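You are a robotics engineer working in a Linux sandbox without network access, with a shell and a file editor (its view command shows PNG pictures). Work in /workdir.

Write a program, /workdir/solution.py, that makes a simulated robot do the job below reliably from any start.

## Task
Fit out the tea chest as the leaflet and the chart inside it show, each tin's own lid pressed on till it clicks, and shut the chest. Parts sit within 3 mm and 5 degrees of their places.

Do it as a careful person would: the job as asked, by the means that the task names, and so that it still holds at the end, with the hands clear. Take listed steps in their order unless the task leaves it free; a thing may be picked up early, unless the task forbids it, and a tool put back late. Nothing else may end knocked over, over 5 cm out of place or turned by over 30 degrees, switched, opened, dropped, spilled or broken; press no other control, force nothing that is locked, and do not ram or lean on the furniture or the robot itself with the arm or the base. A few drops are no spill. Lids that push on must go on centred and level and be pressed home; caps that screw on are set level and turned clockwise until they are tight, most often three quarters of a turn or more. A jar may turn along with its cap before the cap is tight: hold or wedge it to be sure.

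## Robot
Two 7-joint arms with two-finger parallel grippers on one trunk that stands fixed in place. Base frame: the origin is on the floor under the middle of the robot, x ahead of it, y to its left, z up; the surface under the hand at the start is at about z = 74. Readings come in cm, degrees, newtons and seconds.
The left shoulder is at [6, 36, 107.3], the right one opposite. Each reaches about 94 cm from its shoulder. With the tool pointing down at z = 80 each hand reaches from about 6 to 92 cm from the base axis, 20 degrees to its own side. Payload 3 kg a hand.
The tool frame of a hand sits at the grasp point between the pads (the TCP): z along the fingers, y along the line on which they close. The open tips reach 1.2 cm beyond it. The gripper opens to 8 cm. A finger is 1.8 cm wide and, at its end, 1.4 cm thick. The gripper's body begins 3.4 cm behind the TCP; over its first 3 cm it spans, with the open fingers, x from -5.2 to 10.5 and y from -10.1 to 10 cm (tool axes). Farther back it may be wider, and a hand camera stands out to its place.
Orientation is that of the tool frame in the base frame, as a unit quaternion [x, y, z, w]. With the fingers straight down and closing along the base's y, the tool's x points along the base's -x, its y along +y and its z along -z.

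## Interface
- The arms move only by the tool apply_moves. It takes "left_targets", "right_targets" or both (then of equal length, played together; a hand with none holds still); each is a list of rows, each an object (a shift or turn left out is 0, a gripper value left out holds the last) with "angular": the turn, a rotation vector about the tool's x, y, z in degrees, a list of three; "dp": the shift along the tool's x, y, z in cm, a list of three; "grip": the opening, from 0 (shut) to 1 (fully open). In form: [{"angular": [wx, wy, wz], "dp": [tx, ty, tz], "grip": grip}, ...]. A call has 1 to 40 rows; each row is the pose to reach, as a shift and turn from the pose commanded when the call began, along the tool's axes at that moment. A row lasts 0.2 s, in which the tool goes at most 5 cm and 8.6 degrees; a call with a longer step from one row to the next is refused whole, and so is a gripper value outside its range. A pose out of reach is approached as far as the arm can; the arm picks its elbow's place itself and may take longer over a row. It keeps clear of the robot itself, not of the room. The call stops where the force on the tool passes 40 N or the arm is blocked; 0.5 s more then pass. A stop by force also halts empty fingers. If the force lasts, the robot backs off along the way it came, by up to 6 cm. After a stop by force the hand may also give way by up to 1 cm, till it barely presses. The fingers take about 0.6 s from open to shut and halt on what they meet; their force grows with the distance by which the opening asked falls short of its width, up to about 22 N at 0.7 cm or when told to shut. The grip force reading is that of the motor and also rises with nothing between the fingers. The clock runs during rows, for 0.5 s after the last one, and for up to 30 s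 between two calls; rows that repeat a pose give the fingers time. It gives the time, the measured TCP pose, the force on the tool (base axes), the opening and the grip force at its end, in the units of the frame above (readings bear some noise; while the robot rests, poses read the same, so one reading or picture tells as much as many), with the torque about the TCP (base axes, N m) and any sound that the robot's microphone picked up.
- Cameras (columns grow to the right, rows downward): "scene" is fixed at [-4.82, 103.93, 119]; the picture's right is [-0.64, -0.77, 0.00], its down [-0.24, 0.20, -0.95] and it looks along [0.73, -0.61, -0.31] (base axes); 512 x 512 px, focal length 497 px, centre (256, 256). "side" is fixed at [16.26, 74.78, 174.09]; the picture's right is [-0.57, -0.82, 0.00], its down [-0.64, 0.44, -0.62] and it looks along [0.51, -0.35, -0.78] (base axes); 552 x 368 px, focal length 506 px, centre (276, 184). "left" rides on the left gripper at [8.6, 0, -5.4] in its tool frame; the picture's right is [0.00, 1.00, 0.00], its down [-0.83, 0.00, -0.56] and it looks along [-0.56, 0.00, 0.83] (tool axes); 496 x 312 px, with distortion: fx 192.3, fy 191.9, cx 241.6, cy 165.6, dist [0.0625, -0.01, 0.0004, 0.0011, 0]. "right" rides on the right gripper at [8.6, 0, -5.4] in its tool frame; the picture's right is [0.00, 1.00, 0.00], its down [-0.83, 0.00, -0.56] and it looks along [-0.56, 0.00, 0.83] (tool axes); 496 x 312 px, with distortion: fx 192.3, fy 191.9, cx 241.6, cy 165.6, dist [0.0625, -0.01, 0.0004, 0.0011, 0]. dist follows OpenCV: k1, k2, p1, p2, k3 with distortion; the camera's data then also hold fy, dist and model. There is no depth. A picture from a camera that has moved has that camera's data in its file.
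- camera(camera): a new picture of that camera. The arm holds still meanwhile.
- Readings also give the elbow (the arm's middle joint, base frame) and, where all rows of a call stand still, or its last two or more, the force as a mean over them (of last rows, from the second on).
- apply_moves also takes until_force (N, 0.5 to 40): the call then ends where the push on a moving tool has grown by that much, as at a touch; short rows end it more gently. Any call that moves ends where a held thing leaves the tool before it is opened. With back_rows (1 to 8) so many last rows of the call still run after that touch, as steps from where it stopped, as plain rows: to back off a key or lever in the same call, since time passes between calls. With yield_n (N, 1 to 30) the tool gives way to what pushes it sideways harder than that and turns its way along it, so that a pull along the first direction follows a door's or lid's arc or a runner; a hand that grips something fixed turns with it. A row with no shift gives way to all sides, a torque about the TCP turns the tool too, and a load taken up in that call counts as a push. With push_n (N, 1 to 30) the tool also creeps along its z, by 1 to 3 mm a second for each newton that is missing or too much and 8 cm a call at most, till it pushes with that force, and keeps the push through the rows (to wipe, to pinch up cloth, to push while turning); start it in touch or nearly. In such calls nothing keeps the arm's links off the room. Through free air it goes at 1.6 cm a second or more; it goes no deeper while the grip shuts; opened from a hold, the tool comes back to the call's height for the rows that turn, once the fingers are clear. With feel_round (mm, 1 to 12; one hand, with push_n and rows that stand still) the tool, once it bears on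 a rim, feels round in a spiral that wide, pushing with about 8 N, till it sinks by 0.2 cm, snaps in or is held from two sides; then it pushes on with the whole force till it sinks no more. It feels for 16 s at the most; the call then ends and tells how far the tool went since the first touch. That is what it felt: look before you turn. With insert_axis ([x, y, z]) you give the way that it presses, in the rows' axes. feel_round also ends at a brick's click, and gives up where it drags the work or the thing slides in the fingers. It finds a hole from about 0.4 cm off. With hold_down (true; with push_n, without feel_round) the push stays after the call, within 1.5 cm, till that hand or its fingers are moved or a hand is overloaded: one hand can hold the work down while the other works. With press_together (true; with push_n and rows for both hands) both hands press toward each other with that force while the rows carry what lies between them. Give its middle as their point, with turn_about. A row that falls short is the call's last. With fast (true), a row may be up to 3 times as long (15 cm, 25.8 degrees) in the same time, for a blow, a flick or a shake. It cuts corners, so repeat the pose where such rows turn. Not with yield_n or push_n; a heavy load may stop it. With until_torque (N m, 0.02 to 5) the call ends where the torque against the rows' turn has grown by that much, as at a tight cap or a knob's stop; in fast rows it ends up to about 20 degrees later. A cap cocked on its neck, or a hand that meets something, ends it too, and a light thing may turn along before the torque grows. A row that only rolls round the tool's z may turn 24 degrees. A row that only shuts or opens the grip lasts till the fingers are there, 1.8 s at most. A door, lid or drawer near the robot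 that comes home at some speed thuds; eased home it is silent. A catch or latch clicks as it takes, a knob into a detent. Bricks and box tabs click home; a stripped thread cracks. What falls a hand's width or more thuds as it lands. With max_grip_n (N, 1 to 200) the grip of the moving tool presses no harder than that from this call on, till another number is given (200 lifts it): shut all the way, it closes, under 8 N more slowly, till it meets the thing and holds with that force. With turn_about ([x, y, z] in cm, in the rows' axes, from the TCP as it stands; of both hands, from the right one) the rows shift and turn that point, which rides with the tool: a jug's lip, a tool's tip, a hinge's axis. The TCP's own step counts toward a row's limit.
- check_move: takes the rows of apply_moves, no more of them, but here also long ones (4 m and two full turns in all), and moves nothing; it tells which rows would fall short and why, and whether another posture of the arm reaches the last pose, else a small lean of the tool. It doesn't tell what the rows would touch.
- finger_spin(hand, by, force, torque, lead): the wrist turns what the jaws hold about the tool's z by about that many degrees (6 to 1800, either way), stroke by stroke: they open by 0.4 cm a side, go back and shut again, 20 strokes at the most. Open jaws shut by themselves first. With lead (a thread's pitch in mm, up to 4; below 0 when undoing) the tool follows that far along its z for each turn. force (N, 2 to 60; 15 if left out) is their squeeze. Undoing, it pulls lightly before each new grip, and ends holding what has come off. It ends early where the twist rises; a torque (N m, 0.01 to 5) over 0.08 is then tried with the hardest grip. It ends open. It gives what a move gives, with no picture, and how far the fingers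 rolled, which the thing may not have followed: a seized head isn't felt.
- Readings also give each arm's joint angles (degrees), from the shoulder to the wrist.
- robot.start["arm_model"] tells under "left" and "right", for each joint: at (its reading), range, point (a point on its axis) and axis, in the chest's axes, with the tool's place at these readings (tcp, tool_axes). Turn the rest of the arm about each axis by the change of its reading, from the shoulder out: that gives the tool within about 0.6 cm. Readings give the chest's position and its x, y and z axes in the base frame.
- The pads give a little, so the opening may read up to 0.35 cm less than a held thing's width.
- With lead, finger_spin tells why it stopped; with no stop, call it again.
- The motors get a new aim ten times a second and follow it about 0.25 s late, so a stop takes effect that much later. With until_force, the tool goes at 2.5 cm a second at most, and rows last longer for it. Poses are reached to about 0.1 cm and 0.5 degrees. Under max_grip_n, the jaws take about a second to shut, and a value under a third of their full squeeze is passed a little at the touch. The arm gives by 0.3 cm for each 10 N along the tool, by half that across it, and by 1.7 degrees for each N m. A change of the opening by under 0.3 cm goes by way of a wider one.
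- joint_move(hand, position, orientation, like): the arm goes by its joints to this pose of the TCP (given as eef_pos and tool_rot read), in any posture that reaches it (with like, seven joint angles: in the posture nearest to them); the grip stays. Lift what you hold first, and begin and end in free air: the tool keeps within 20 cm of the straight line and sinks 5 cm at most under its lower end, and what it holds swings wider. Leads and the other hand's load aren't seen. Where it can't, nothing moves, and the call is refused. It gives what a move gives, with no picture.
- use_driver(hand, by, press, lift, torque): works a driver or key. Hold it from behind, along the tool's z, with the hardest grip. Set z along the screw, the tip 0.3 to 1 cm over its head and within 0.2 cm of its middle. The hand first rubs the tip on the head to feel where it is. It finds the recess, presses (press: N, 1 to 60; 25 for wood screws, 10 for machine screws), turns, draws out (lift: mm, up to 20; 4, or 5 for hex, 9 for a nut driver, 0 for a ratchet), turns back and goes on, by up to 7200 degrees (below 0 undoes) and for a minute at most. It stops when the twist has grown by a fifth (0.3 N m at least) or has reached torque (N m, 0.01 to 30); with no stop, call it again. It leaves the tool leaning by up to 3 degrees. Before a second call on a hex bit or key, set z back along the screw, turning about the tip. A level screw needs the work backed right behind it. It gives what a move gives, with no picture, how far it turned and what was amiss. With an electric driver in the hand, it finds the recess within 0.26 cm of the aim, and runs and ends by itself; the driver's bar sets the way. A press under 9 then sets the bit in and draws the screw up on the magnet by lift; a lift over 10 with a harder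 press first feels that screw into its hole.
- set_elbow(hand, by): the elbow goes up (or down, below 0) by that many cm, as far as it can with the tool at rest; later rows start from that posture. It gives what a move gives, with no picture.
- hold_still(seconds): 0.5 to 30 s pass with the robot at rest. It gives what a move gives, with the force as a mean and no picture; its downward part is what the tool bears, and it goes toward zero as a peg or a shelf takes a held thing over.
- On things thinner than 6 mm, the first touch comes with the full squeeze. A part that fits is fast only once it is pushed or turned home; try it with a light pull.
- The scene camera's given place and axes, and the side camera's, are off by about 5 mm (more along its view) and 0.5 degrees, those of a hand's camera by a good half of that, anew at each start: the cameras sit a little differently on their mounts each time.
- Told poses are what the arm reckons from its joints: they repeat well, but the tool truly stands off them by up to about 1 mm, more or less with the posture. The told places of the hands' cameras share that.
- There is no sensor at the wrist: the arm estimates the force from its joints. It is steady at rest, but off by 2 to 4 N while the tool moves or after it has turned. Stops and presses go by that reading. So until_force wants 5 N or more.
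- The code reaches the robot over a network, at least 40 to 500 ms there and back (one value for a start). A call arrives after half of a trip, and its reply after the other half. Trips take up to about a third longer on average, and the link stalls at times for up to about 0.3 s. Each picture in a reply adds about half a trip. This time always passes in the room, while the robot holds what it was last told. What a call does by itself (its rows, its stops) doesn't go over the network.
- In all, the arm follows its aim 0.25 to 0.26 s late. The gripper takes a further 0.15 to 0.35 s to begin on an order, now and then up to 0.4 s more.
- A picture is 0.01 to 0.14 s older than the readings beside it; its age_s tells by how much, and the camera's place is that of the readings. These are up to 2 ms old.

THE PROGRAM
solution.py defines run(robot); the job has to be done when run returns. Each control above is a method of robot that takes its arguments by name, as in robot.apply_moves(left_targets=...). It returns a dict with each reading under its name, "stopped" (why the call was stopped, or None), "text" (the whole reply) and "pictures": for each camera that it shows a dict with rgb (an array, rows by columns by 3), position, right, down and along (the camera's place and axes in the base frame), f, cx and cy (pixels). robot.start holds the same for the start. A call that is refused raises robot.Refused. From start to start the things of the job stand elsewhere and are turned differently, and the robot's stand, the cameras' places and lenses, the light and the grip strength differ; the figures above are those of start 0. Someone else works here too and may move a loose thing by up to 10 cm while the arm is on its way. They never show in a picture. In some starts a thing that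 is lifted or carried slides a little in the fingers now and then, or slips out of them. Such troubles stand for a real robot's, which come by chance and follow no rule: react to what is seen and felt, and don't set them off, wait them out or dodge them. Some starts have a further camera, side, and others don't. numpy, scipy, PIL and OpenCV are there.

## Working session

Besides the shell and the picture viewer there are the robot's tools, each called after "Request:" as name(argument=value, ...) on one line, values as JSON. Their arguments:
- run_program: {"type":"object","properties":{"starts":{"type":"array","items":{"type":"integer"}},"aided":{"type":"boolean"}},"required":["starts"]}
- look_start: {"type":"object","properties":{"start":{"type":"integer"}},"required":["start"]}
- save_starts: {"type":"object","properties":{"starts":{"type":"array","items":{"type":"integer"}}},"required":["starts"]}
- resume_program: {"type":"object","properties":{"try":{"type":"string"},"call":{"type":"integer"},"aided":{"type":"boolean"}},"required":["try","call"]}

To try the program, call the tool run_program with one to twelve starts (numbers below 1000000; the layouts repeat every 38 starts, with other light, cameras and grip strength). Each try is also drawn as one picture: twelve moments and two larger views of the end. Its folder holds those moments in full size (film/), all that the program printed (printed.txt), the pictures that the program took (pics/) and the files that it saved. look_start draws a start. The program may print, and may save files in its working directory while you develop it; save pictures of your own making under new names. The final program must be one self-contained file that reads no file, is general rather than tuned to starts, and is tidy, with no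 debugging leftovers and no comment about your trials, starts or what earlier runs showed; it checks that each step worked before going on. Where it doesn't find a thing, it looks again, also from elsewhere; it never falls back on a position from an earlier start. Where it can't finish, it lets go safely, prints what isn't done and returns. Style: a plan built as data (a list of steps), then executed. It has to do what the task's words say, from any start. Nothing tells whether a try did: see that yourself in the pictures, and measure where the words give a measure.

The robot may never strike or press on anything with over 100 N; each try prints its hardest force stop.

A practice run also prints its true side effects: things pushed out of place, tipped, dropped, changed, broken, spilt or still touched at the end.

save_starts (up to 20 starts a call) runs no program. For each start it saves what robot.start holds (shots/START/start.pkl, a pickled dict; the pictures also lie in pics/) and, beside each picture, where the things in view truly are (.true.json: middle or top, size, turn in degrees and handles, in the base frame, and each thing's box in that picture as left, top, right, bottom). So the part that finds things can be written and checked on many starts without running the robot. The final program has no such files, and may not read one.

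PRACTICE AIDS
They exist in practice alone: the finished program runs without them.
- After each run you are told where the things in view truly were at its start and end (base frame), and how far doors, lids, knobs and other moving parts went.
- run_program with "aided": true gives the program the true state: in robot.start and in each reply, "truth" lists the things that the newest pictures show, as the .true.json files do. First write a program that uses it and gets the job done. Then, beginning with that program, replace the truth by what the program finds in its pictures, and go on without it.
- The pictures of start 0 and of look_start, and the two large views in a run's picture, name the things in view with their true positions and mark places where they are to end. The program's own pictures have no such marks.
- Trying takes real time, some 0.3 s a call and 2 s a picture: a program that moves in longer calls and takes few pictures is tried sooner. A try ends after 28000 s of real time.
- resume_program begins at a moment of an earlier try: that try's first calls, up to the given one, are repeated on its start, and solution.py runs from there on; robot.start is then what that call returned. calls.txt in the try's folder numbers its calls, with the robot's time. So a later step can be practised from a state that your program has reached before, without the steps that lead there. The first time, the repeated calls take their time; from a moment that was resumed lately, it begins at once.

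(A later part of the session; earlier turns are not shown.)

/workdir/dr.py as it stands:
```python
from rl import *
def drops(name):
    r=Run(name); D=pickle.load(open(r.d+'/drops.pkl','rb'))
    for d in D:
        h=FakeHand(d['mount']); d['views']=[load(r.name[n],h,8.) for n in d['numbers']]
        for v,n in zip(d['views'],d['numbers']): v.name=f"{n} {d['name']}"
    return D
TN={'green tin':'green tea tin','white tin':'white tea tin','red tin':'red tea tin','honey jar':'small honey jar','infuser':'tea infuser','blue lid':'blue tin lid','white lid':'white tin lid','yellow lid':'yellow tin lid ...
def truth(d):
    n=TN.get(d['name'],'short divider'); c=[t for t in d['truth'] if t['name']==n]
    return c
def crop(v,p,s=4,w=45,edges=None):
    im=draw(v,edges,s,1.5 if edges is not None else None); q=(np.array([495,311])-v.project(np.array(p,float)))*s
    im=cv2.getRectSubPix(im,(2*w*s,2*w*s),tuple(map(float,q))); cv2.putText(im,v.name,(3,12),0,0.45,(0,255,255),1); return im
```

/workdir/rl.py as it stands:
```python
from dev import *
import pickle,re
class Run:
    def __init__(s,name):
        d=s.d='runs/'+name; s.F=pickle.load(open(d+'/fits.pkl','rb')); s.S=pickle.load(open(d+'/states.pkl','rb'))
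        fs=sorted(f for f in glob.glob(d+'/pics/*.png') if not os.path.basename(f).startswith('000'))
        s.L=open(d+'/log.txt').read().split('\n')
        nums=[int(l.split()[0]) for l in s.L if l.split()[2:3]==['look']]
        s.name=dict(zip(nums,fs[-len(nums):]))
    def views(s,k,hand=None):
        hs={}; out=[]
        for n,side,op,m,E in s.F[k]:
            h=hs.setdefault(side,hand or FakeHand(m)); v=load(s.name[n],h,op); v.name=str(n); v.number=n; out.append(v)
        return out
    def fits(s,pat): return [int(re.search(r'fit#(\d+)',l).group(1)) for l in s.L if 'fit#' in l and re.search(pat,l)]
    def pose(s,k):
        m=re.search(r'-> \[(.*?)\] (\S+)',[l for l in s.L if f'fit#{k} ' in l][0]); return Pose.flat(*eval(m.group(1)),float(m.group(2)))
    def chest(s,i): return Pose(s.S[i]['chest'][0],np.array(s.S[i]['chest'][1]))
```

```bash
cd /workdir; sed -n 1,330p src/p6_job.py
```

```text
# ------------------------------------------------------------------ the steps

ENTRY = RIM - FLOOR
LID_SEAT = 5.2      # height of a lid's lower edge on its tin
HOVER = 3.5
CENTRED = 0.17
REACH_KEPT = 2.0
HUNTING_LOOKS = [(-65, tool(Z * 20, 0, -8)), (0, tool(Z * 20, 0, -8)), (65, tool(Z * 20, 0, -8)), (-20, tool((-8, 0, 14), 0, 12))]
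HUNTING_GROUND = [(64, 14), (64, 38), (66, -10), (68, 62), (82, 10), (84, 44)]
MEETING = np.array([60, 3, 22])     # where the hands pass a thing on, with the height over the table


def cell_place(row, column):
    return Pose(((0.5 - row) * CELL, (1.5 - column) * CELL, FLOOR))


def plate_grip(plate):
    return tool((0, plate.offset, plate.height - 0.5), -90, 15)


class Job(Bench):

    def look_round(self):
        self.left.mount = Pose()
        views = self.find_chest()
        chart = self.read_chart(self.calibrate(views))
        views += self.sweep(LOW_SURVEY)
        self.find_tray(views)
        self.take_stock(views)
        self.chart = chart

    def stand_back(self, empty_handed):
        """Gets both hands clear. With empty_handed, what is held is put back where it was taken."""
        if self.load and not self.holding():
            thing, self.load = self.load, None
            if not thing.fitted:
                thing.pose = self.left.pose * self.in_hand
                thing.lose()
        if self.load and self.load.fitted:
            self.let_go(self.left.opening + 0.8)
        if self.chest:
            self.get_clear()
        self.park_right()
        if self.load and (empty_handed or self.load.lost_at):
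            self.put_back()

    def recover(self, afresh):
        self.stand_back(afresh)
        if self.chart:
            self.survey()
        if afresh and self.wanted and not self.wanted.fitted:
            self.wanted.lose()

    def wind_up(self):
        """Leaves unfinished work with empty hands, and the tray where it was."""
        self.stand_back(True)
        if self.tray and np.linalg.norm(self.tray.p - self.tray_home.p) > 3:
            self.return_tray()

    def draw_chest(self):
        """Where the chest stands at the end of the arm's reach, draws it a little nearer by its front wall."""
        hand, grip = self.left, tool((-(CHEST_HALF[0] + LINER_HALF[0]) / 2, 0, RIM - 0.4), -90, 15)
        if hand.spare_reach(self.chest * Pose(Z * FLOOR) * plate_grip(LONG)) > 4:
            return
        self.check_chest(self.look_from([(self.chest * grip).moved(Z * HOVER)], 3.5))
        self.go(self.chest * grip, step=0.5, until_force=GUARD)
        hand.grip(0)
        drawn = self.chest * Pose(X * -4.5)
        hand.move(drawn * grip, step=0.5)
        hand.grip(3.5)
        self.follow_chest(drawn)
        self.check_chest(self.look_from([self.chest * CHEST_LOOKS[1]]))

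    # ---- the tray

    def slide_tray(self, goal):
        """The right hand takes the tray by the rails of its nearest holder."""
        grip = Pose((*HOLDERS["first short divider"], 0)) * tool((0, -2.6, TRAY_TOP + 1.6), 90, 8)
        hand, start = self.right, self.tray * grip
        self.travel(self.chest * tool((-10, 4, 18), -40, 10), opening=8)
        if hand.move(start.moved(Z * 16), start.moved(Z * 3.6), opening=3.3):
            hand.settle(start.moved(Z * 3.2))
            if hand.move(start, step=0.5, until_force=GUARD):
                hand.grip(0)
                if abs(hand.opening - RAILS_WIDTH) < 0.4:
                    hand.move(hand.pose.moved(Z * 0.03), goal * grip, step=0.8)
                    self.follow_tray(Pose.flat(*(hand.pose * grip.inverse()).p[:2], self.table, goal.yaw))
                hand.grip(3.3)
        hand.move(hand.pose.moved(Z * 4), hand.pose.moved(Z * 16), PARKED)
        view = self.look_from([self.tray * tool((-5, y, z), -25, 0) for y, z in ((6, 20), (2, 20), (6, 26))])
        found = fit([view], lambda eye: tray_outline(()), self.tray, (1, 1, 0, 0, 0, 3), (10, 6, 3, 2))
        self.follow_tray(found.pose)
        if found.support < 0.5 or np.linalg.norm(self.tray.p - goal.p) > 1.5:
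            raise Setback("the tray is not where it should be")

    def draw_tray(self):
        """Draws it just so far that the left hand reaches each divider and keeps clear of the chest."""
        plates = [thing for thing in self.things.values() if isinstance(thing.shape, Plate)]
        grips = [plate.pose * plate_grip(plate.shape) for plate in plates if not plate.fitted]
        loose = [thing for thing in self.things.values() if not thing.fitted]

        def merit(place):
            poses = [grip.moved(place.p - self.tray.p + Z * z) for grip in grips for z in (0, 4, 8)]
            return (min(*map(self.left.spare_reach, poses[::3]), self.room(poses, 2.8, loose) - 0.5, 1.2)
                    - 0.01 * np.linalg.norm(place.p - self.tray_home.p))

        self.slide_tray(max((self.tray_home.moved((-x, -y, 0)) for x in range(6, 16) for y in range(8)), key=merit))

    def return_tray(self):
        self.slide_tray(self.tray_home)

    # ---- picking up and putting down

    def pick(self, thing, grip, lift=2.0):
        """Goes down from over the grip, shuts and lifts."""
        hand = self.left
        self.go(grip, step=0.5, until_force=GUARD)
        held = hand.pose.inverse() * thing.pose
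        self.seize(thing, held.moved(-Y * held(Z * thing.shape.height)[1]), 2 * thing.shape.radius, 0.6)
        self.go(hand.pose.moved(Z * lift), step=0.7)

    def seize(self, thing, in_hand, width, slack):
        """Shuts the left hand on a thing of that width."""
        hand, opening = self.left, self.left.opening
        hand.grip(0)
        if not self.holding() or abs(hand.opening - width) > slack:
            hand.grip(opening)
            raise Setback(f"the fingers missed the {thing.name}")
        self.load, self.in_hand, self.taken_from = thing, in_hand, hand.pose * in_hand

    def put_back(self):
        """Sets the load down where it was taken, feeling from side to side for a holder."""
        hand, goal = self.left, self.taken_from * self.in_hand.inverse()
        self.travel(goal.moved(Z * 3))
        hand.settle(goal.moved(Z * 2))
        feeling = [goal.moved(Z * z + goal.R[:, 1] * 0.2 * (-1) ** k) for k, z in enumerate(np.arange(1.5, 0.6, -0.15))]
        hand.move(*feeling, goal.moved(Z * 0.5), goal.moved(Z * -0.3), step=0.15, until_force=GUARD + 3)
        self.let_go(hand.opening + 1.6)
        self.go(hand.pose.moved(Z * 3), step=1.2)

    def bring(self, place, shift=0):
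        """The pose of the hand that holds its load at a place in the chest, or so far from it."""
        return self.chest * place.moved(shift) * self.in_hand.inverse()

    def height_over(self, place):
        return self.held().p[2] - self.table - place.p[2]

    def check_load(self, views):
        """Finds how the load sits in the fingers. Gives the angle by which it has swung between them."""
        held, shape, hand = self.in_hand, self.load.shape, self.left

        def outline(eye):
            return placed(shape.outline(held.inverse()(eye)), held)

        guesses = [hand.pose.nudged((0, 0, slid, 0, swung, 0)) for slid in (0, 0.5) for swung in (0, -4, 4, -9, 9)]
        best = max((fit(views, outline, guess, (0.3, 0.05, 0.3, 0.7, 3, 0.7), (5, 3, 2)) for guess in guesses),
                   key=lambda found: found.count)
        found = fit(views, outline, best.pose, (0.3, 0.05, 0.3, 0.7, 3, 0.7), (2, 1.5))
        if found.support < 0.45:
            raise Setback(f"the {self.load.name} is not to be seen in the fingers")
        change = hand.pose.inverse() * found.pose
        _say("   in hand", _r(change.p), _r(change.spin(), 1), round(found.support, 2), found.count)
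        trust = 1 if len(views) > 1 or np.linalg.norm(change.p) > 0.4 or np.linalg.norm(change.spin()) > 2.5 else 0.5
        self.in_hand = Pose().nudged(trust * np.r_[change.p, change.spin()]) * held
        return change.spin()[1]

    def let_go(self, opening):
        self.load.pose, self.load = self.held(), None
        self.left.grip(opening)

    # ---- things that have fallen or strayed

    def look_over(self, spot):
        """Views of a spot on the table from all round, which know what may hide a thing there."""
        nearer, views = unit((self.left.shoulder - spot) * (1, 1, 0)), []
        for heading, look in HUNTING_LOOKS:
            poses = [Pose.flat(*(spot + k * nearer), heading) * look.nudged((0, 0, 0, 0, -k, 0)) for k in range(0, 19, 3)]
            if max(map(self.fitness, poses)) > 0.5:
                views.append(self.look_from(poses).beyond(self.ground() + self.bodies()))
        return views

    def hunt(self, thing):
        """Looks for a thing, however it lies: first where it was last, then all over the table."""
        spots = [thing.lost_at] if thing.lost_at else []
        thing.lose()
        for spot in [thing.lost_at or HUNTING_GROUND[0], *spots, *HUNTING_GROUND]:
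            for _ in range(3):
                spot = np.array([*spot[:2], self.table])
                views = self.look_over(spot)
                if len(views) < 2:
                    break
                pose, merit = locate(views, thing, spot)
                middle = pose(Z * thing.shape.height / 2)
                _say("   hunt", thing.name, _r(spot, 0), _r(middle, 1), round(pose.tilt), round(pose.yaw), round(merit, 2))
                if merit > 0.4 and np.linalg.norm((middle - spot)[:2]) < 6:
                    thing.pose = pose
                    return
                if merit < 0.3 or np.linalg.norm((middle - spot)[:2]) < 6:
                    break
                spot = middle
        raise Setback(f"the {thing.name} is not to be seen")

    def fetch(self, thing):
        """Sees to it that the thing is known to stand upright, on the table or a tray."""
        self.wanted = thing
        if thing.pose is not None and not thing.lost_at:
            return
        self.hunt(thing)
        pose, plate = thing.pose, isinstance(thing.shape, Plate)
        if (pose.tilt < 4 and pose.p[2] < self.table + TRAY_TOP + 0.4 and CHEST_BOX.gap(self.chest.inverse()(pose.p)) > 0
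                and not (plate and abs(wrap(pose.yaw, 180)) > 20)):
            z = self.table + (TRAY_TOP if pose.p[2] > self.table + TRAY_TOP / 2 else 0)
            thing.pose, thing.lost_at = Pose.flat(*pose(Z)[:2], z, wrap(pose.yaw, 180)), None
        else:
            self.set_up(thing)

    def space(self, hand, pose, opening, thing):
        """The room that a hand has at a pose low over the table, with a thing between its fingers."""
        points = pose(hand_points(opening))
        return min(gap(points, self.bodies([thing])), gap(points, self.ground()) + 0.3, hand.spare_reach(pose))

    def any_grip(self, thing):
        """The best way for the left hand to take a thing as it lies."""
        def merit(grip):
            pose = thing.pose * grip.pose
            space = min(self.space(self.left, pose.nudged((0, 0, z, 0, 0, 0)), grip.width + 1.4, thing) for z in (0, -3))
            handy = grip.pose.tilt > 145 and not (thing.faces() and abs(grip.pose.heading + 10) > 80)
            return (min(space, thing.shape.gap(grip.pose(BODY_POINTS)).min(), 0.4) + 0.03 * min(space, 1.5) + 0.2 * handy
                    - 0.004 * grip.askew - 0.003 * (180 - pose.tilt) - 0.01 * abs(grip.pose.p[1])
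                    - 0.0002 * abs(pose.heading + 20))

        grip = max((grip for grip in thing.shape.grips() if (thing.pose * grip.pose).tilt > 135), key=merit)
        _say("   any grip", _r(grip.pose.p), round(grip.pose.tilt), grip.askew, round((thing.pose * grip.pose).heading), round((thing.pose * grip.pose).tilt), merit(grip))
        if merit(grip) < -0.6:
            raise Setback(f"the {thing.name} lies where the hand can't take it")
        return grip

    def free_place(self, hand, thing, grip):
        """A place on the tray where that hand can stand the thing up, with its front to the robot if that is known."""
        others = self.bodies([thing]) + [(self.tray, box) for box in TRAY_PARTS[1:]]
        places = [self.tray * Pose.flat(x, y, TRAY_TOP) for x in np.arange(-11.6, 0, 1.43)
                  for y in (range(-2, 3, 2) if thing.shape is LONG else np.arange(-9.2, 10, 2.3))]
        rooms = {place: min(gap(place(thing.shape.points()), others), 1.5) - 0.01 * np.linalg.norm(place.p - self.tray.p)
                 for place in places}

        def merit(place, yaw):
            space = self.space(hand, place * Pose.flat(0, 0, 0, yaw) * grip, hand.opening + 1, thing)
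            return min(space, rooms[place], 0.6) + 0.1 * rooms[place] - (0.003 if thing.faces() else 0.0001) * abs(yaw)

        yaws = range(-180, 180, 180 if isinstance(thing.shape, Plate) else 15)
        place, yaw = max(itertools.product(sorted(places, key=rooms.get)[-6:], yaws),
                         key=lambda option: merit(*option))
        _say("   place", _r(self.tray.inverse()(place.p)), yaw, merit(place, yaw))
        return place * Pose.flat(0, 0, 0, yaw)

    def meeting(self):
        """A grip of the right hand on the top of the left hand's load, and the load's pose in which it is taken so."""
        held, options = self.in_hand.inverse(), []
        holder = hand_solids(held, self.left.opening + 1.2)
        for grip in self.load.shape.grips():
            if grip.pose.tilt < 145 or grip.askew or abs(grip.pose.p[1]) > 5:
                continue
            apart = min(gap(grip.pose(hand_points(grip.width + spare) - Z * back), holder)
                        for spare, back in ((0, 0), (2.4, 0), (2.4, 2)))
            across = unit(grip.pose.R[:, 2] - held.R[:, 2])
            for up in (-Z, *(turn(Z, yaw) @ X for yaw in range(0, 360, 45))):
                ahead = np.cross(across, held.R @ up)
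                if apart < 0.1 or np.linalg.norm(ahead) < 0.2:
                    continue
                R = unit([ahead, across, np.cross(ahead, across)])
                pose = Pose(MEETING + Z * self.table - R @ (held.p + grip.pose.p) / 2, R)
                give, take = pose * held, pose * grip.pose
                merit = (min(apart, self.left.spare_reach(give), self.right.spare_reach(take), 0.8)
                         + 0.01 * min(give.tilt, take.tilt, 125) + 0.004 * grip.pose.tilt
                         - 0.002 * max(abs(give.heading + 20), abs(take.heading)))
                options.append((merit, grip, pose, apart))
        if not options:
            raise Setback(f"the right hand has no room to take the {self.load.name}")
        _, grip, pose, apart = max(options, key=lambda option: option[0])
        _say("   meeting", apart, _r(grip.pose.p), grip.pose.tilt, [(round(p.heading), round(p.tilt)) for p in (pose * held, pose * grip.pose)])
        return grip, pose

    def hand_over(self):
        """The right hand takes the left hand's load by its top. Gives that grip."""
        (grip, pose), left, right = self.meeting(), self.left, self.right
        give, take = pose * self.in_hand.inverse(), pose * grip.pose
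        midway = tool(give.p, give.heading - left.roll(give) / 2)
        self.travel(midway)
        self.go(give, step=2.5)
        before = take.nudged((0, 0, -7, 0, 0, 0))
        if right.move(tool(before.p - Y * 12, take.heading - right.roll(take) / 2), before, opening=grip.width + 2.4):
            right.move(take, step=0.6, until_force=GUARD)
        if np.linalg.norm(right.pose.p - take.p) < 0.5 and self.holding():
            right.grip(0)
        if not 0.25 < right.opening < 2 * self.load.shape.radius + 0.6:
            right.grip(grip.width + 2.4)
            right.move(before, step=1.5)
            raise Setback(f"the right hand missed the {self.load.name}")
        self.let_go(left.opening + 1.2)
        left.move(left.pose.nudged((0, 0, -6, 0, 0, 0)), step=1.0)
        left.move(midway.moved((-4, 26, 6)))
        return grip.pose

    def set_up(self, thing):
        """Takes a thing as it lies and stands it on the tray; the right hand helps to turn it over."""
        hand, grip = self.left, self.any_grip(thing)
        goal = thing.pose * grip.pose
        self.travel(goal.nudged((0, 0, -4, 0, 0, 0)), grip.width + 1.4)
        if not hand.move(goal, step=0.3, until_force=5):
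            hand.move(hand.pose.nudged((0, 0, -0.12, 0, 0, 0)))
        if np.linalg.norm(hand.pose.p - goal.p) > 0.7:
            raise Setback(f"the fingers did not get round the {thing.name}")
        held = Pose(hand.pose.inverse()(goal.p)) * (grip.settled or grip.pose).inverse()
        self.seize(thing, held, grip.width, 1.0)
        self.go(hand.pose.moved(Z * 3), step=0.7)
        if grip.pose.tilt > 145:
            grip = held.inverse()
            place = self.free_place(hand, thing, grip)
            self.travel((place * grip).moved(Z * 3))
        else:
            hand, grip = self.right, self.hand_over()
            place = self.free_place(hand, thing, grip)
            hand.move(Pose(hand.pose.p, (place * grip).R), (place * grip).moved(Z * 12), (place * grip).moved(Z * 3), step=2.5)
        hand.move((place * grip).moved(Z * -1), step=0.25, until_force=5)
        thing.pose, self.load = hand.pose * grip.inverse(), None
        stands = hand.opening > 0.25 and np.linalg.norm(thing.pose.p - place.p) < 1.2
        hand.grip(hand.opening + 1.2)
        hand.move(hand.pose.moved(Z * 3), step=0.6)
        hand.move(hand.pose.moved(Z * 8))
        self.park_right()
```

```bash
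cd /workdir; sed -n 330,620p src/p6_job.py; cat src/p9_plan.py; cat mk.py stage.sh tmp/tail_slip.py
```

```text
        self.park_right()
        if not stands:
            thing.lose()
            raise Setback(f"the {thing.name} was not stood up")
        thing.pose, thing.lost_at = Pose.flat(*place.p, self.tray.yaw), None

    # ---- the dividers

    def take_divider(self, thing):
        plate = thing.shape

        def outline(eye):
            return plate.outline(eye, RAIL_HEIGHT)

        self.fetch(thing)
        views = [self.look_from([thing.pose * tool((-4, y, z), -40, 10) for y, z in ((4, 12), (1, 12), (4, 18))])]
        thing.pose = fit(views, outline, thing.pose, (0.2, 0.6, 0, 0, 0, 1), (6, 4, 2, 1.5)).pose
        views.append(self.look_from([(thing.pose * plate_grip(plate)).moved(Z * HOVER)], 2.8))
        found = fit(views, outline, thing.pose, (0.2, 0.3, 0, 0, 0, 1), (4, 2, 1.5))
        if found.support < 0.5:
            thing.lose()
            raise Setback(f"the {thing.name} is not where it was")
        thing.pose = found.pose
        self.go((thing.pose * plate_grip(plate)).moved(Z * 2.4), step=1.2)
        self.pick(thing, thing.pose * plate_grip(plate))

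    def watch_divider(self):
        """Both cameras find the chest and the divider. Gives the angle by which that has swung."""
        views = [self.left.look(), self.right.look()]
        self.check_chest(views[0])
        fit([self.unobscured(views[1])], self.outline, self.chest, (0,) * 6, (10, 6, 4, 2, 1.5), calibrate=True)
        return self.check_load(views)

    def start_divider(self, place, feel):
        """The near corner goes into its groove and up to the groove's end; then the far one is lowered.
        Each feels so far to either side for its groove. Tells whether both are in."""
        hand, length = self.left, self.load.shape.length
        corner = Pose(Y * length / 2)

        def slanted(ahead, height, rise, near=0.0, far=0.0):
            slant = turn(Z, np.degrees((far - near) / length)) @ turn(X, -np.degrees(rise / length))
            return self.bring(place * corner * Pose((near, ahead, ENTRY + height), slant) * corner.inverse())

        self.watch_divider()
        self.go(slanted(-0.15, 0.3, 1.1), step=0.7)
        hand.settle(slanted(-0.15, 0.3, 1.1))
        hand.move(slanted(-0.15, -0.2, 1.1), slanted(-0.15, -0.3, 1.1, near=feel), slanted(-0.15, -0.4, 1.1, near=-feel),
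                  slanted(-0.15, -0.5, 1.1), slanted(0.2, -0.55, 1.1), slanted(0.2, -0.6, 1.1), slanted(0.2, -0.65, 0.45),
                  slanted(0.2, -0.65, 0.3, far=feel), slanted(0.2, -0.65, 0.15, far=-feel), slanted(0.2, -0.7, 0),
                  slanted(0.1, -1.1, 0), step=0.15, until_force=14)
        swung = self.watch_divider()
        return abs(np.radians(swung)) * length < 0.7 and self.height_over(place) < ENTRY - 0.6

    def fit_divider(self, name, watch):
        thing, place, hand = self.things[name], GROOVES[name], self.left
        if thing.fitted:
            return
        if not self.load:
            self.take_divider(thing)
        self.travel(self.bring(place.moved((-1, 0, ENTRY + 0.9))))
        self.right.move((self.chest * watch).moved((-4, -15, 3)), self.chest * watch,
                        opening=0 if thing.shape is LONG else 8)
        for feel in (0, 0.2, 0.3):
            if self.start_divider(place, feel):
                break
            _say("   note missed")
            self.go(hand.pose.moved(Z * 2), step=0.7)
        else:
            raise Setback(f"the {name} missed its grooves")
        hand.move(hand.pose.moved(Z * -(self.height_over(place) + 0.8)), step=0.25, until_force=18)
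        if self.height_over(place) > 0.25:
            raise Setback(f"the {name} stuck in its grooves")
        self.let_go(2.2)
        thing.pose, thing.fitted = self.chest * place, True
        self.go(hand.pose.moved(Z * 2.5), hand.pose.moved(Z * 5 - self.chest.R[:, 0] * 2), step=1.5)
        self.park_right()

    # ---- tins, jar, infuser and lids

    def spot(self, view, thing):
        """Follows a turned thing by a close view."""
        found = self.stand([view], thing, thing.pose)
        costs = {other: mismatch([view], found.pose, other) for other in self.peers(thing)}
        if found.support < 0.5 or costs[thing] > min(costs.values()) + 0.1:
            raise Setback(f"the {thing.name} is not where it was")
        thing.pose = found.pose

    def find_label(self, thing):
        """Looks at a thing from several sides, till two views agree on how it is turned."""
        yaws, front = [], Pose.flat(*thing.pose.p)
        for side in (-40, 40, -70, 70, -15, 15, -100, 100):
            poses = [front * tool((0, 0, thing.shape.height + HOVER + up), side, 12) for up in (0, 3)]
            if max(map(self.fitness, poses)) < 0.7:
                continue
            view = self.look_from(poses)
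            self.spot(view, thing)
            yaw = label_yaw(view, thing)
            _say("   label", yaw)
            if yaw is not None:
                yaw = yaws[0] + wrap(yaw - yaws[0]) if yaws else yaw
                agreeing = [other for other in yaws if abs(other - yaw) < 3.5]
                yaws.append(yaw)
                if agreeing:
                    yaws = [yaw, *agreeing]
                    break
        if not yaws:
            raise Setback(f"the label of the {thing.name} is not to be seen")
        thing.pose = Pose.flat(*thing.pose.p, np.median(yaws))

    def check_label(self, view):
        """Follows a load that has turned between the fingers."""
        turned, likeness = label_turn(self.load.shape, self.sighting, (view, self.held()))
        _say("   held label", turned, likeness)
        if likeness < 0.5 or abs(turned) > 15:
            raise Setback(f"the {self.load.name} has turned in the fingers")
        if abs(turned) > 1:
            self.in_hand = self.in_hand * Pose.flat(0, 0, 0, turned)

    def choose_grip(self, thing, place, way):
        """The grip, in the thing's frame, that leaves the most room at both ends, and the room for taking it."""
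        shape = thing.shape
        depth = -0.25 if shape is LID else min(shape.height + FLOOR - RIM - 1.55, 0.6)

        def room(poses, opening):
            return min(self.room(poses, 2 * shape.radius + opening, but=(thing, *([CHEST_BOX] if opening < 1 else []))),
                       *(self.left.spare_reach(pose) for pose in poses))

        def taking(grip):
            return room([thing.pose * grip], 1.6)

        def putting(grip):
            return room([self.chest * place.moved(shift) * grip for shift in way], 0.7)

        def merit(grip):
            rooms = [putting(grip), *([taking(grip)] if thing.label else [])]
            return min(*rooms, 0.8) + 0.02 * min(rooms) - 0.002 * abs(grip.tilt - 168)

        grip = max((tool(Z * (shape.height - depth), yaw, pitch) for yaw in range(-55, 56, 5) for pitch in (8, 12, 16)),
                   key=merit)
        if not thing.label:
            headings = sorted(range(-90, 91, 10), key=lambda heading: abs(heading + 10))
            thing.pose = Pose.flat(*thing.pose.p, 0)
            yaw = max((heading - grip.heading for heading in headings),
                      key=lambda yaw: min(taking(Pose.flat(0, 0, 0, yaw) * grip), 0.8 if shape is not LID else 0.2))
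            thing.pose = Pose.flat(*thing.pose.p, yaw)
        _say("   grip", grip.heading, 180 - grip.tilt, taking(grip), putting(grip))
        return grip, taking(grip)

    def take_round(self, thing, place, way):
        self.fetch(thing)
        for moves_left in (2, 1, 0):
            if thing.label:
                self.find_label(thing)
            grip, room = self.choose_grip(thing, place, way)
            if room > 0.05 and abs((thing.pose * grip).heading) < 110 or not moves_left:
                break
            self.set_up(thing)
        view = self.look_from([(thing.pose * grip).moved(Z * HOVER)], 2 * thing.shape.radius + 1.6)
        self.spot(view, thing)
        self.sighting = view, thing.pose
        self.go((thing.pose * grip).moved(Z * 2.4), step=1.2)
        self.pick(thing, thing.pose * grip)

    def set_down(self, place):
        """Lowers the load, which is in its cell already, to the floor and lets go."""
        self.left.settle(self.bring(place, Z * 0.25))
        self.left.move(self.bring(place, Z * -0.4), step=0.15, until_force=5)
        thing = self.load
        self.let_go(2 * thing.shape.radius + 0.7)
        thing.pose, thing.fitted = Pose.flat(*thing.pose.p, thing.pose.yaw), True
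        _probe(self, thing)
        self.go(self.left.pose.moved(Z * 2.0), step=0.5)

    def centre(self, thing, place):
        """Looks where a thing stands in its cell, and shifts it till it is in the middle."""
        grip, hidden = self.in_hand.inverse(), 0 if thing.shape is LID else ENTRY
        for shifts_left in (2, 1, 0):
            view = self.look_from([self.bring(place, (-2, 0, 4.5))], 2 * thing.shape.radius + 0.7)
            self.check_chest(view)
            thing.pose.p[2] = self.table + place.p[2]
            guesses = [thing.pose, *(thing.pose.moved(turn(Z, yaw) @ X * 0.35) for yaw in range(0, 360, 60))]
            found = max((fit([view], lambda eye: thing.shape.outline(eye, hidden), guess, (0.3, 0.3, 0, 0, 0, 0),
                             (4, 3, 2, 1.5)) for guess in guesses), key=lambda found: found.count)
            if found.support < 0.4:
                raise Setback(f"the {thing.name} does not stand where it was put")
            thing.pose = found.pose
            off = (self.chest * place).inverse()(thing.pose.p)[:2]
            _say("   off", thing.name, _r(off))
            if np.linalg.norm(off) < CENTRED or not shifts_left:
                break
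            self.go((thing.pose * grip).moved(Z * 2.2), step=1.2)
            self.pick(thing, thing.pose * grip, 0.25)
            self.set_down(place)
            raise Setback(f"the {thing.name} is not in the middle of its cell")

    def insert(self, thing, place):
        way = [(-3, 0, CARRY - FLOOR), Z * (ENTRY + 0.6), Z * 2, Z * 0]
        if not self.load:
            self.take_round(thing, place, way)
        view = self.look_from([self.bring(place, way[0])])
        self.check_chest(view)
        self.check_load([view])
        if thing.label:
            self.check_label(view)
        self.go(self.bring(place, way[1]), step=1.2)
        self.left.move(self.bring(place, Z * 0.3), step=0.5, until_force=GUARD)
        if self.height_over(place) > 0.6:
            raise Setback(f"the {thing.name} missed its cell")
        self.set_down(place)

    def fit_item(self, cell):
        thing, place = self.chart[cell], cell_place(*cell)
        if not thing.fitted:
            self.insert(thing, place)
        self.centre(thing, place)

    def press_on(self, lid, tin, home):
        hand, way = self.left, [(-2.5, 0, 6), Z * 1.6, Z * 0]
        if not self.load:
            self.take_round(lid, home, way)
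        view = self.look_from([self.bring(home, way[0])])
        self.check_chest(view)
        self.check_load([view])
        tin.pose = fit([view.without(self.held()(LID.points()))], lambda eye: TIN.outline(eye, ENTRY), tin.pose,
                       (0.2, 0.2, 0, 0, 0, 0), (3, 2, 1.5)).pose
        off = self.chest.inverse()(tin.pose.p + Z * LID_SEAT) - home.p
        place = home.moved(off * (1 - 0.08 / max(np.linalg.norm(off), 0.08)))
        self.go(self.bring(place, way[1]), step=1.2)
        hand.settle(self.bring(place, way[1]))
        hand.move(self.bring(place, Z * -0.8), step=0.2, until_force=GUARD)
        if not hand.clicked():
            hand.play([{}], push_n=15, feel_round=4, insert_axis=(-Z @ hand.pose.R).tolist())
        if not hand.clicked():
            raise Setback(f"the {lid.name} did not click")
        seated = Pose((*self.held().p[:2], self.table + home.p[2]), self.chest.R)
        lid.fitted, self.in_hand = True, hand.pose.inverse() * seated
        self.go(hand.pose.moved(Z * 0.3), step=0.3)
        self.set_down(home)

    def fit_lid(self, tea):
        tin, lid = self.things[f"{tea} tin"], self.things[f"{tea} lid"]
        home = cell_place(*next(cell for cell, thing in self.chart.items() if thing is tin)).moved(Z * LID_SEAT)
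        if not lid.fitted:
            self.press_on(lid, tin, home)
        self.centre(lid, home)
        tin.pose = lid.pose.moved(Z * -LID_SEAT)

    # ---- the cover

    def find_cover(self):
        """Sees how far the cover stands open."""
        views = self.sweep([self.chest * tool((-12, y, 17), -3 * y, 22) for y in (8, -8)])
        fits = [fit(views, cover_outline, self.chest * cover_frame(angle), (0.2, 0.2, 0, 0, 2, 0))
                for angle in range(0, 110, 3)]
        best = max(fits, key=lambda found: found.support)
        self.angle = (self.chest.inverse() * best.pose).spin()[1]
        _say("   cover", self.angle, best.support)

    def shut_chest(self):
        """Takes the cover by its knob and eases it home. The knob creeps towards the fingertips on the way."""
        hand = self.left

        def grip(angle):
            knob = cover_frame(angle)(KNOB - (0.45, 0, 0.5))
            poses = [self.chest * tool(knob, 0, pitch)
                     for pitch in np.linspace(np.interp(angle, (0, COVER_OPEN), (40, 20)), 40, 21)]
            return max(poses, key=lambda pose: min(hand.spare_reach(pose), REACH_KEPT))

        self.check_chest(self.look_from([self.chest * tool((-3, 0, 19), 0, 10)], 4))
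        self.travel(grip(self.angle).moved(Z * 3))
        self.go(grip(self.angle), step=0.5, until_force=GUARD)
        hand.grip(0)
        if abs(hand.opening - KNOB_WIDTH) < 0.5 and hand.move(*map(grip, np.arange(self.angle, 8, -2.5))):
            for angles in np.arange(8, -2, -0.25).reshape(-1, 5):
                if hand.force[2] > GUARD or not hand.move(*map(grip, angles)):
                    break
        hand.grip(4)
        self.go(hand.pose.nudged((0, 0, -5, 0, 0, 0)), step=1.5)
        self.angle = 0
        self.find_cover()
        if self.angle > 1.5:
            raise Setback("the cover is not down")
TRIES = 5
PLAN = [
    ("find the chest and the parts, and read the chart", Job.look_round, ()),
    ("have the chest within reach", Job.draw_chest, ()),
    ("draw the tray of dividers within reach", Job.draw_tray, ()),
    ("fit the long divider", Job.fit_divider, ("long divider", tool((-15, -6, 11), 15, 28))),
    *((f"fit the {name}", Job.fit_divider, (name, tool((-7, place.p[1] - 17, 11), 65, 28)))
      for name, place in GROOVES.items() if "short" in name),
    ("push the tray back", Job.return_tray, ()),
    *((f"fill cell {column + 1} of the {('back', 'front')[row]} row", Job.fit_item, ((row, column),))
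      for row, column in CHART_DISCS),
    *((f"press the {tea} lid on", Job.fit_lid, (tea,)) for tea in TEAS),
    ("shut the chest", Job.shut_chest, ()),
]


def run(robot):
    job = Job(robot)
    for done, (task, step, arguments) in enumerate(PLAN):
        for attempt in range(TRIES):
            try:
                if attempt:
                    job.recover(afresh=attempt > 1)
                step(job, *arguments)
                break
            except Setback as trouble:
                print(f"Trying to {task}: {trouble}.")
        else:
            print("Not done:", "; ".join(task for task, _, _ in PLAN[done:]))
            try:
                job.wind_up()
            except Setback as trouble:
                print(f"Trying to wind up: {trouble}.")
            return
    print("The tea chest is fitted out and shut.")
# mk.py [final] [resume=TRY:STEP] [stop=STEP] [tail=FILE]
import glob,sys,pickle
o=dict(a.split('=') if '=' in a else (a,1) for a in sys.argv[1:])
s='\n\n'.join(open(f).read() for f in sorted(glob.glob('/workdir/src/p*.py')))
if 'final' not in o:
    r=None
    if 'resume' in o:
        t,i=o['resume'].split(':'); st=pickle.load(open(glob.glob(f'/workdir/runs/{t}/**/states.pkl',recursive=True)[0],'rb'))[int(i)]
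        r=(int(i),pickle.dumps(st)); print('resume at call',st['call'])
    if 'tail' in o: s+='\n\n'+open(o['tail']).read()
    s+=f"\n\n_RESUME={r!r}\n_STOP={o.get('stop')}\n"+open('/workdir/tracing.py').read()
open('/workdir/solution.py','w').write(s); compile(s,'s','exec')
#!/bin/bash
# stage.sh "('divider',)" seed first mkargs...
(echo "_DROP, _SEED, _FIRST = $1, $2, $3"; cat /workdir/tmp/tail_slip.py) > /workdir/tmp/tail.py; shift 3
python /workdir/mk.py tail=/workdir/tmp/tail.py "$@"
import zlib as _zlib
_dropped = {}
_travel = Bench.travel
def _staged_travel(job, goal, opening=None):
    thing = job.load
    if thing is None or thing.lost_at or thing.fitted or _dropped.get(thing.name) or not any(k in thing.name for k in _DROP):
        return _travel(job, goal, opening)
    _dropped[thing.name] = 1
    rng = np.random.default_rng(_zlib.crc32(thing.name.encode()) + int(job.chest.p[0] * 10) + _SEED)
    old = Hand.play
    def play(self, rows, **o):
        Hand.play = old
        k = int(rng.integers(_FIRST, len(rows)))
        rows = [dict(r, grip=min(1, (self.opening + 0.8) / 8)) if i >= k - 1 else r for i, r in enumerate(rows[:k + 3])]
        _say("   note staged drop", thing.name, k); old(self, rows, **o); old(self, [{"grip": 0}]); self.stopped = "staged"
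        return False
    Hand.play = play
    try: return _travel(job, goal, opening)
    finally: Hand.play = old
Bench.travel = _staged_travel
```

```bash
cd /workdir; cat hunt.py; cat t25.py | head -40; cat hs.py; cat ed.py; ls runs | tail -8; nproc
```

```text
from dr import *
import time
from multiprocessing import Pool
SPOT={('025_start9',5):(72,36),('025_start9',9):(57,32),('025_start6',0):(70,22),('025_start6',3):(68,33),('025_start13',5):(72,38)}
P_=lambda p: None if p is None else Pose(p[0],np.array(p[1]))
def bench(st):
    b=Bench.__new__(Bench); b.things=parts_list(); b.chest=P_(st['chest']); b.tray=P_(st['tray']); b.angle=st['angle']; b.load=None
    for k,(p,f) in st['things'].items(): b.things[k].pose=P_(p); b.things[k].fitted=f
    return b
def case(s,i):
    d=drops(s)[i]; b=bench(d['state']); th=b.things[d['name']]; V=[v.beyond(b.ground()+b.bodies()) for v in d['views']]
    return d,b,th,V,np.array([*SPOT.get((s,i),d['spot'][:2]),d['state']['chest'][0][2]])
def one(a):
    s,i=a; d,b,th,V,spot=case(s,i)
    t=time.process_time()
    P,m=locate(V,th,spot)
    c=P(Z*th.shape.height/2)
    pickle.dump((P.p,P.R),open(f'tmp/loc_{s}_{i}.pkl','wb'))
    out=f"{s} {i} {d['name']} t{time.process_time()-t:.0f} m{m:.2f} c{mismatch(V,P,th):.2f} {c.round(1)} tilt {P.tilt:.0f}"
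    if 'truth' in d: out+=f" true {[(t['centre'],t['tilt']) for t in truth(d) if t['tilt'] or len(truth(d))<2][:2]}"
    v=V[1]
    return out,crop(v,c,2,80,unsigned(placed(th.shape.outline(P.inverse()(v.camera.p)),P)))
OLD=[(f'025_start{s}',i) for s in (6,9,13) for i in (0,1,2,3,5,8,9,10) if s!=13 or i<8]
if __name__=='__main__':
    cases=eval(sys.argv[1])
    with Pool(2) as p: O=p.map(one,cases,1)
    for o,_ in O: print(o)
    sheet([o[1] for o in O],6)
from hunt import *
import dev
dev._say=print; dev._r=lambda v,n=2: np.round(np.asarray(v,float),n).tolist()
def hand(side):
    h=Hand.__new__(Hand); h.side=side; h.shoulder=np.array([6,36 if side=='left' else -36,107.3]); h.opening=8; return h
import ik as K
for s,i in [(s,i) for s in (6,9,13) for i in (0,1,2,3,5,8,9,10) if s!=13 or i<8]:
    d=drops(f'025_start{s}')[i]; b=bench(d['state']); b.__class__=Job; th=b.things[d['name']]; b.left,b.right=hand('left'),hand('right')
    th.pose=P_(pickle.load(open(f'tmp/loc_{s}_{i}.pkl','rb'))); th.lost_at=(1,1,1)
    print('##',s,i,th.name,th.pose(Z*th.shape.height/2).round(1),round(th.pose.tilt)); t=time.process_time()
    try:
        g=b.any_grip(th); b.load=th; b.in_hand=(g.settled or g.pose).inverse(); b.left.opening=b.right.opening=g.width
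        if g.pose.tilt>145: b.free_place(b.left,th,b.in_hand.inverse())
        else:
            gr,pose=b.meeting(); b.right.opening=gr.width; pl=b.free_place(b.right,th,gr.pose); print('   put heading',round((pl*gr.pose).heading))
            give,take=pose*b.in_hand.inverse(),pose*gr.pose
            qL,w,m=K.ik('left',K.path(K.fk('left',K.ST['arm_model']['left']['at']),tool((60,20,95),-30),tool(give.p,give.heading-b.left.roll(give)/2),give))
            qR,w2,m2=K.ik('right',K.path(K.fk('right',K.ST['arm_model']['right']['at']),PARKED,tool(take.p-Y*18,take.heading-b.right.roll(take)/2),take))
            print('   ik',round(w,2),round(m),round(w2,2),round(m2))
    except Setback as e: print('   !!!',e)
    print('   t',round(time.process_time()-t,1))
import sys,glob,re
for pat in sys.argv[1:]:
  for d in sorted(glob.glob(f'runs/{pat}*')):
    print('####',d)
    for l in open(d+'/log.txt'):
        if re.search(r'^!!!|^   (hunt|any grip|meeting|place|note)|out of reach|limit|refused',l) or (re.search(r' (set_up|hand_over|seize<set_up|grip<hand_over|grip<seize<set_up)',l) and re.search(r'n1 |until_force|stopped',l)):
            print(re.sub(r" c\[[^\]]*\]|<fit_\w+|<take_\w+|'stops so far[^']*'| +(?= )",'',l.rstrip())[:200])
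def sub(p,a,b,end=None):
    p=p if '/' in p or p.endswith('.py') else __import__('glob').glob(f'/workdir/src/{p}_*.py')[0]
    s=open(p).read()
    if end is None:
        assert s.count(a)==1,(p,a,s.count(a)); s=s.replace(a,b)
    else:
        i=s.index(a); j=s.index(end,i) if end else len(s); s=s[:i]+b+s[j:]
    open(p,'w').write(s)
023_start6
023_start9
024_start9
025_start13
025_start6
025_start9
026_start37
026_start6
2
```

```bash
cd /workdir; cat tracing.py; cat dr.py; cat rs.py
```

```text
# ---- development tracing (not part of the final program)
import time as _time, traceback as _tb, pickle as _pickle, sys as _sys
_log = open("log.txt", "w"); _n = [0]; _job = []
def _say(*a): print(*a, file=_log, flush=True)
def _r(v, n=2): return np.round(np.asarray(v, float), n).tolist()
def _who(): return "<".join([f.name for f in _tb.extract_stack()[::-1][2:] if f.name not in ("play", "move", "run", "go") and f.name[0] not in "_<"][:3])
_play, _look, _fit, _init, _run0 = Hand.play, Hand.look, fit, Job.__init__, run
_known = ("left_", "right_", "chest ", "time_s", "left joints", "right joints")
def _p(self, rows, **o):
    _n[0] += 1; ok = _play(self, rows, **o); j = _job[0]
    extra = [l for l in self.text.split("\n") if l and not l.startswith(_known) and not l.startswith("stopped in")]
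    el = [l for l in self.text.split("\n") if l.startswith(self.side + "_elbow")]
    loc = _r(j.chest.inverse()(self.pose.p)) if j.chest is not None else ""
    _say(f"{_n[0]:3d} {self.side[0]} {_who()} n{len(rows)} {o or ''} p{_r(self.pose.p,1)} c{loc} h{self.pose.heading:.0f} F{_r(self.force,1)} w{self.opening}",
         el[0][11:] if self.side == "right" and el else "", (self.stopped or "").replace("the force on the tool changed by as much as was asked; the commanded pose now lies on the row's line, as far along as the tool got", "F"), extra or "")
    return ok
def _l(self):
    _n[0] += 1; v = _look(self); v.number = _n[0]; _say(f"{_n[0]:3d} {self.side[0]} look {_who()}"); return v
_fits = []
def fit(views, outline, pose, sigma, *a, **k):
    f = _fit(views, outline, pose, sigma, *a, **k); w = _who()
    if "recognise" not in w and "tried" not in w and "find_cover" not in w and not (w.startswith("centre") and f.support < 0.5) and not ("check_load" in w and len(a[0]) == 3):
        d = pose.inverse() * f.pose
        _say(f"      fit#{len(_fits)} {w} {[v.number for v in views]} d{_r(d.p)} r{_r(d.spin(),1)} -> {_r(f.pose.p)} {f.pose.yaw:.1f} s{f.support:.2f} n{f.count}",
             f"mount {_r(views[0].hand.mount.p)} {_r(views[0].hand.mount.spin())}" if k.get("calibrate") else "")
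        _fits.append([(v.number, v.hand.side, v.opening, _r([*v.hand.mount.p, *v.hand.mount.spin()], 4),
                       placed(outline(f.pose.inverse()(v.camera.p)), f.pose).astype("float32")) for v in views])
    return f
def _i(self, robot): _init(self, robot); _job.append(self)
Hand.play, Hand.look, Job.__init__ = _p, _l, _i
def _state(j):
    P = lambda p: None if p is None else (p.p, p.R)
    return dict(chest=P(j.chest), tray=P(j.tray), tray_home=P(j.tray_home), angle=j.angle, lm=P(j.left.mount), rm=P(j.right.mount),
                chart={k: v.name for k, v in j.chart.items()}, things={k: (P(t.pose), t.fitted) for k, t in j.things.items()}, lost={k: t.lost_at for k, t in j.things.items()}, call=_n[0])
def _restore(j, s):
    P = lambda p: None if p is None else Pose(p[0], np.array(p[1]))
    j.chest, j.tray, j.tray_home, j.angle, j.left.mount, j.right.mount = P(s["chest"]), P(s["tray"]), P(s["tray_home"]), s["angle"], P(s["lm"]), P(s["rm"])
    j.chart = {k: j.things[v] for k, v in s["chart"].items()}; _n[0] = s["call"]
    for k, (p, f) in s["things"].items(): j.things[k].pose, j.things[k].fitted, j.things[k].lost_at = P(p), f, s.get("lost", {}).get(k)
_states = {}
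def _wrap(i, task, step):
    def _w(job, *a):
        if _RESUME and i < _RESUME[0]: return
        if _RESUME and i == _RESUME[0] and not _states: _restore(job, _pickle.loads(_RESUME[1]))
        if _STOP is not None and i >= _STOP: return
        _states.setdefault(i, _state(job)); _pickle.dump(_states, open("states.pkl", "wb"))
        _say(f"=== step {i} after call {_n[0]}: {task}"); t = _time.process_time()
        try: return step(job, *a)
        except Setback as e: _say("!!! setback", e); raise
        finally:
            _say(f"    cpu {_time.process_time()-t:.1f}"); _pickle.dump(_fits, open("fits.pkl", "wb"))
            if i == 0: _say({k: v.name for k, v in job.chart.items()}); _say({k: None if t.pose is None else _r(t.pose.p, 1) for k, t in job.things.items()})
            if _sys.exc_info()[0] is None: _states[i + 1] = _state(job); _pickle.dump(_states, open("states.pkl", "wb"))
    return _w
PLAN = [(t, _wrap(i, t, s), a) for i, (t, s, a) in enumerate(PLAN)]

_locate = locate; _hunts = []
def locate(views, thing, spot):
    r = _locate(views, thing, spot); m = views[0].hand.mount
    _hunts.append(dict(name=thing.name, spot=spot, numbers=[v.number for v in views], state=_state(_job[0]), mount=_r([*m.p, *m.spin()], 4), found=(r[0].p, r[0].R, r[1])))
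    _pickle.dump(_hunts, open("drops.pkl", "wb")); return r

def _probe(j, thing):
    v = j.left.look(); hid = 0 if thing.shape is LID else ENTRY
    f = _fit([v], lambda eye: thing.shape.outline(eye, hid), thing.pose, (0.3, 0.3, 0, 0, 0, 0), (7, 5, 3, 2, 1.5))
    _say("   probe", thing.name, _r(j.chest.inverse()(f.pose.p)), _r(j.left.pose.R.T @ (f.pose.p - thing.pose.p)), f.support)
from rl import *
def drops(name):
    r=Run(name); D=pickle.load(open(r.d+'/drops.pkl','rb'))
    for d in D:
        h=FakeHand(d['mount']); d['views']=[load(r.name[n],h,8.) for n in d['numbers']]
        for v,n in zip(d['views'],d['numbers']): v.name=f"{n} {d['name']}"
    return D
TN={'green tin':'green tea tin','white tin':'white tea tin','red tin':'red tea tin','honey jar':'small honey jar','infuser':'tea infuser','blue lid':'blue tin lid','white lid':'white tin lid','yellow lid':'yellow tin lid','long divider':'long divider'}
def truth(d):
    n=TN.get(d['name'],'short divider'); c=[t for t in d['truth'] if t['name']==n]
    return c
def crop(v,p,s=4,w=45,edges=None):
    im=draw(v,edges,s,1.5 if edges is not None else None); q=(np.array([495,311])-v.project(np.array(p,float)))*s
    im=cv2.getRectSubPix(im,(2*w*s,2*w*s),tuple(map(float,q))); cv2.putText(im,v.name,(3,12),0,0.45,(0,255,255),1); return im
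# rs.py RUN... : digest of a traced run
import sys,re,glob
for pat in sys.argv[1:]:
  for d in sorted(glob.glob(f'runs/{pat}*')):
    L=open(d+'/log.txt').read().split('\n'); print('#####',d); step=''; offs=[]; sup={}
    for l in L:
        if l.startswith('==='): step=l.split()[2]
        m=re.search(r' F\[([^\]]*)\]',l); F=max(abs(float(x)) for x in m.group(1).split(',')) if m else 0
        l2=re.sub(r"'stops so far[^']*'",'',l)
        if '!!!' in l or 'out of reach' in l or ('heard' in l and 'snap' not in l) or F>9 or 'left the tool' in l or 'passed its limit' in l or l.startswith('   cover') or l.startswith('   note'):
            print(' ',step,re.sub(r' +',' ',l2)[:230])
        if l.startswith('   off'): offs.append(l.split()[1][:3]+l.split()[2][0]+':'+''.join(l[l.index('['):].split()).replace('0.','.'))
        if l.startswith('   in hand'):
            v=[float(x) for x in re.findall(r'-?\d+\.?\d*',l)]
            if max(map(abs,v[:3]))>0.25 or max(map(abs,v[3:6]))>2 or v[6]<0.55: print(' ',step,l)
        m=re.search(r'fit#\d+ (\w+).* s(\d\.\d+) n',l)
        if m and m.group(1) not in('find_tray','find_chest'): sup[m.group(1)]=min(sup.get(m.group(1),(9,)),(float(m.group(2)),step))
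    print('  off',' '.join(offs)); print('  least support',' '.join(f'{k}={v[0]}@{v[1]}' for k,v in sup.items()))
```

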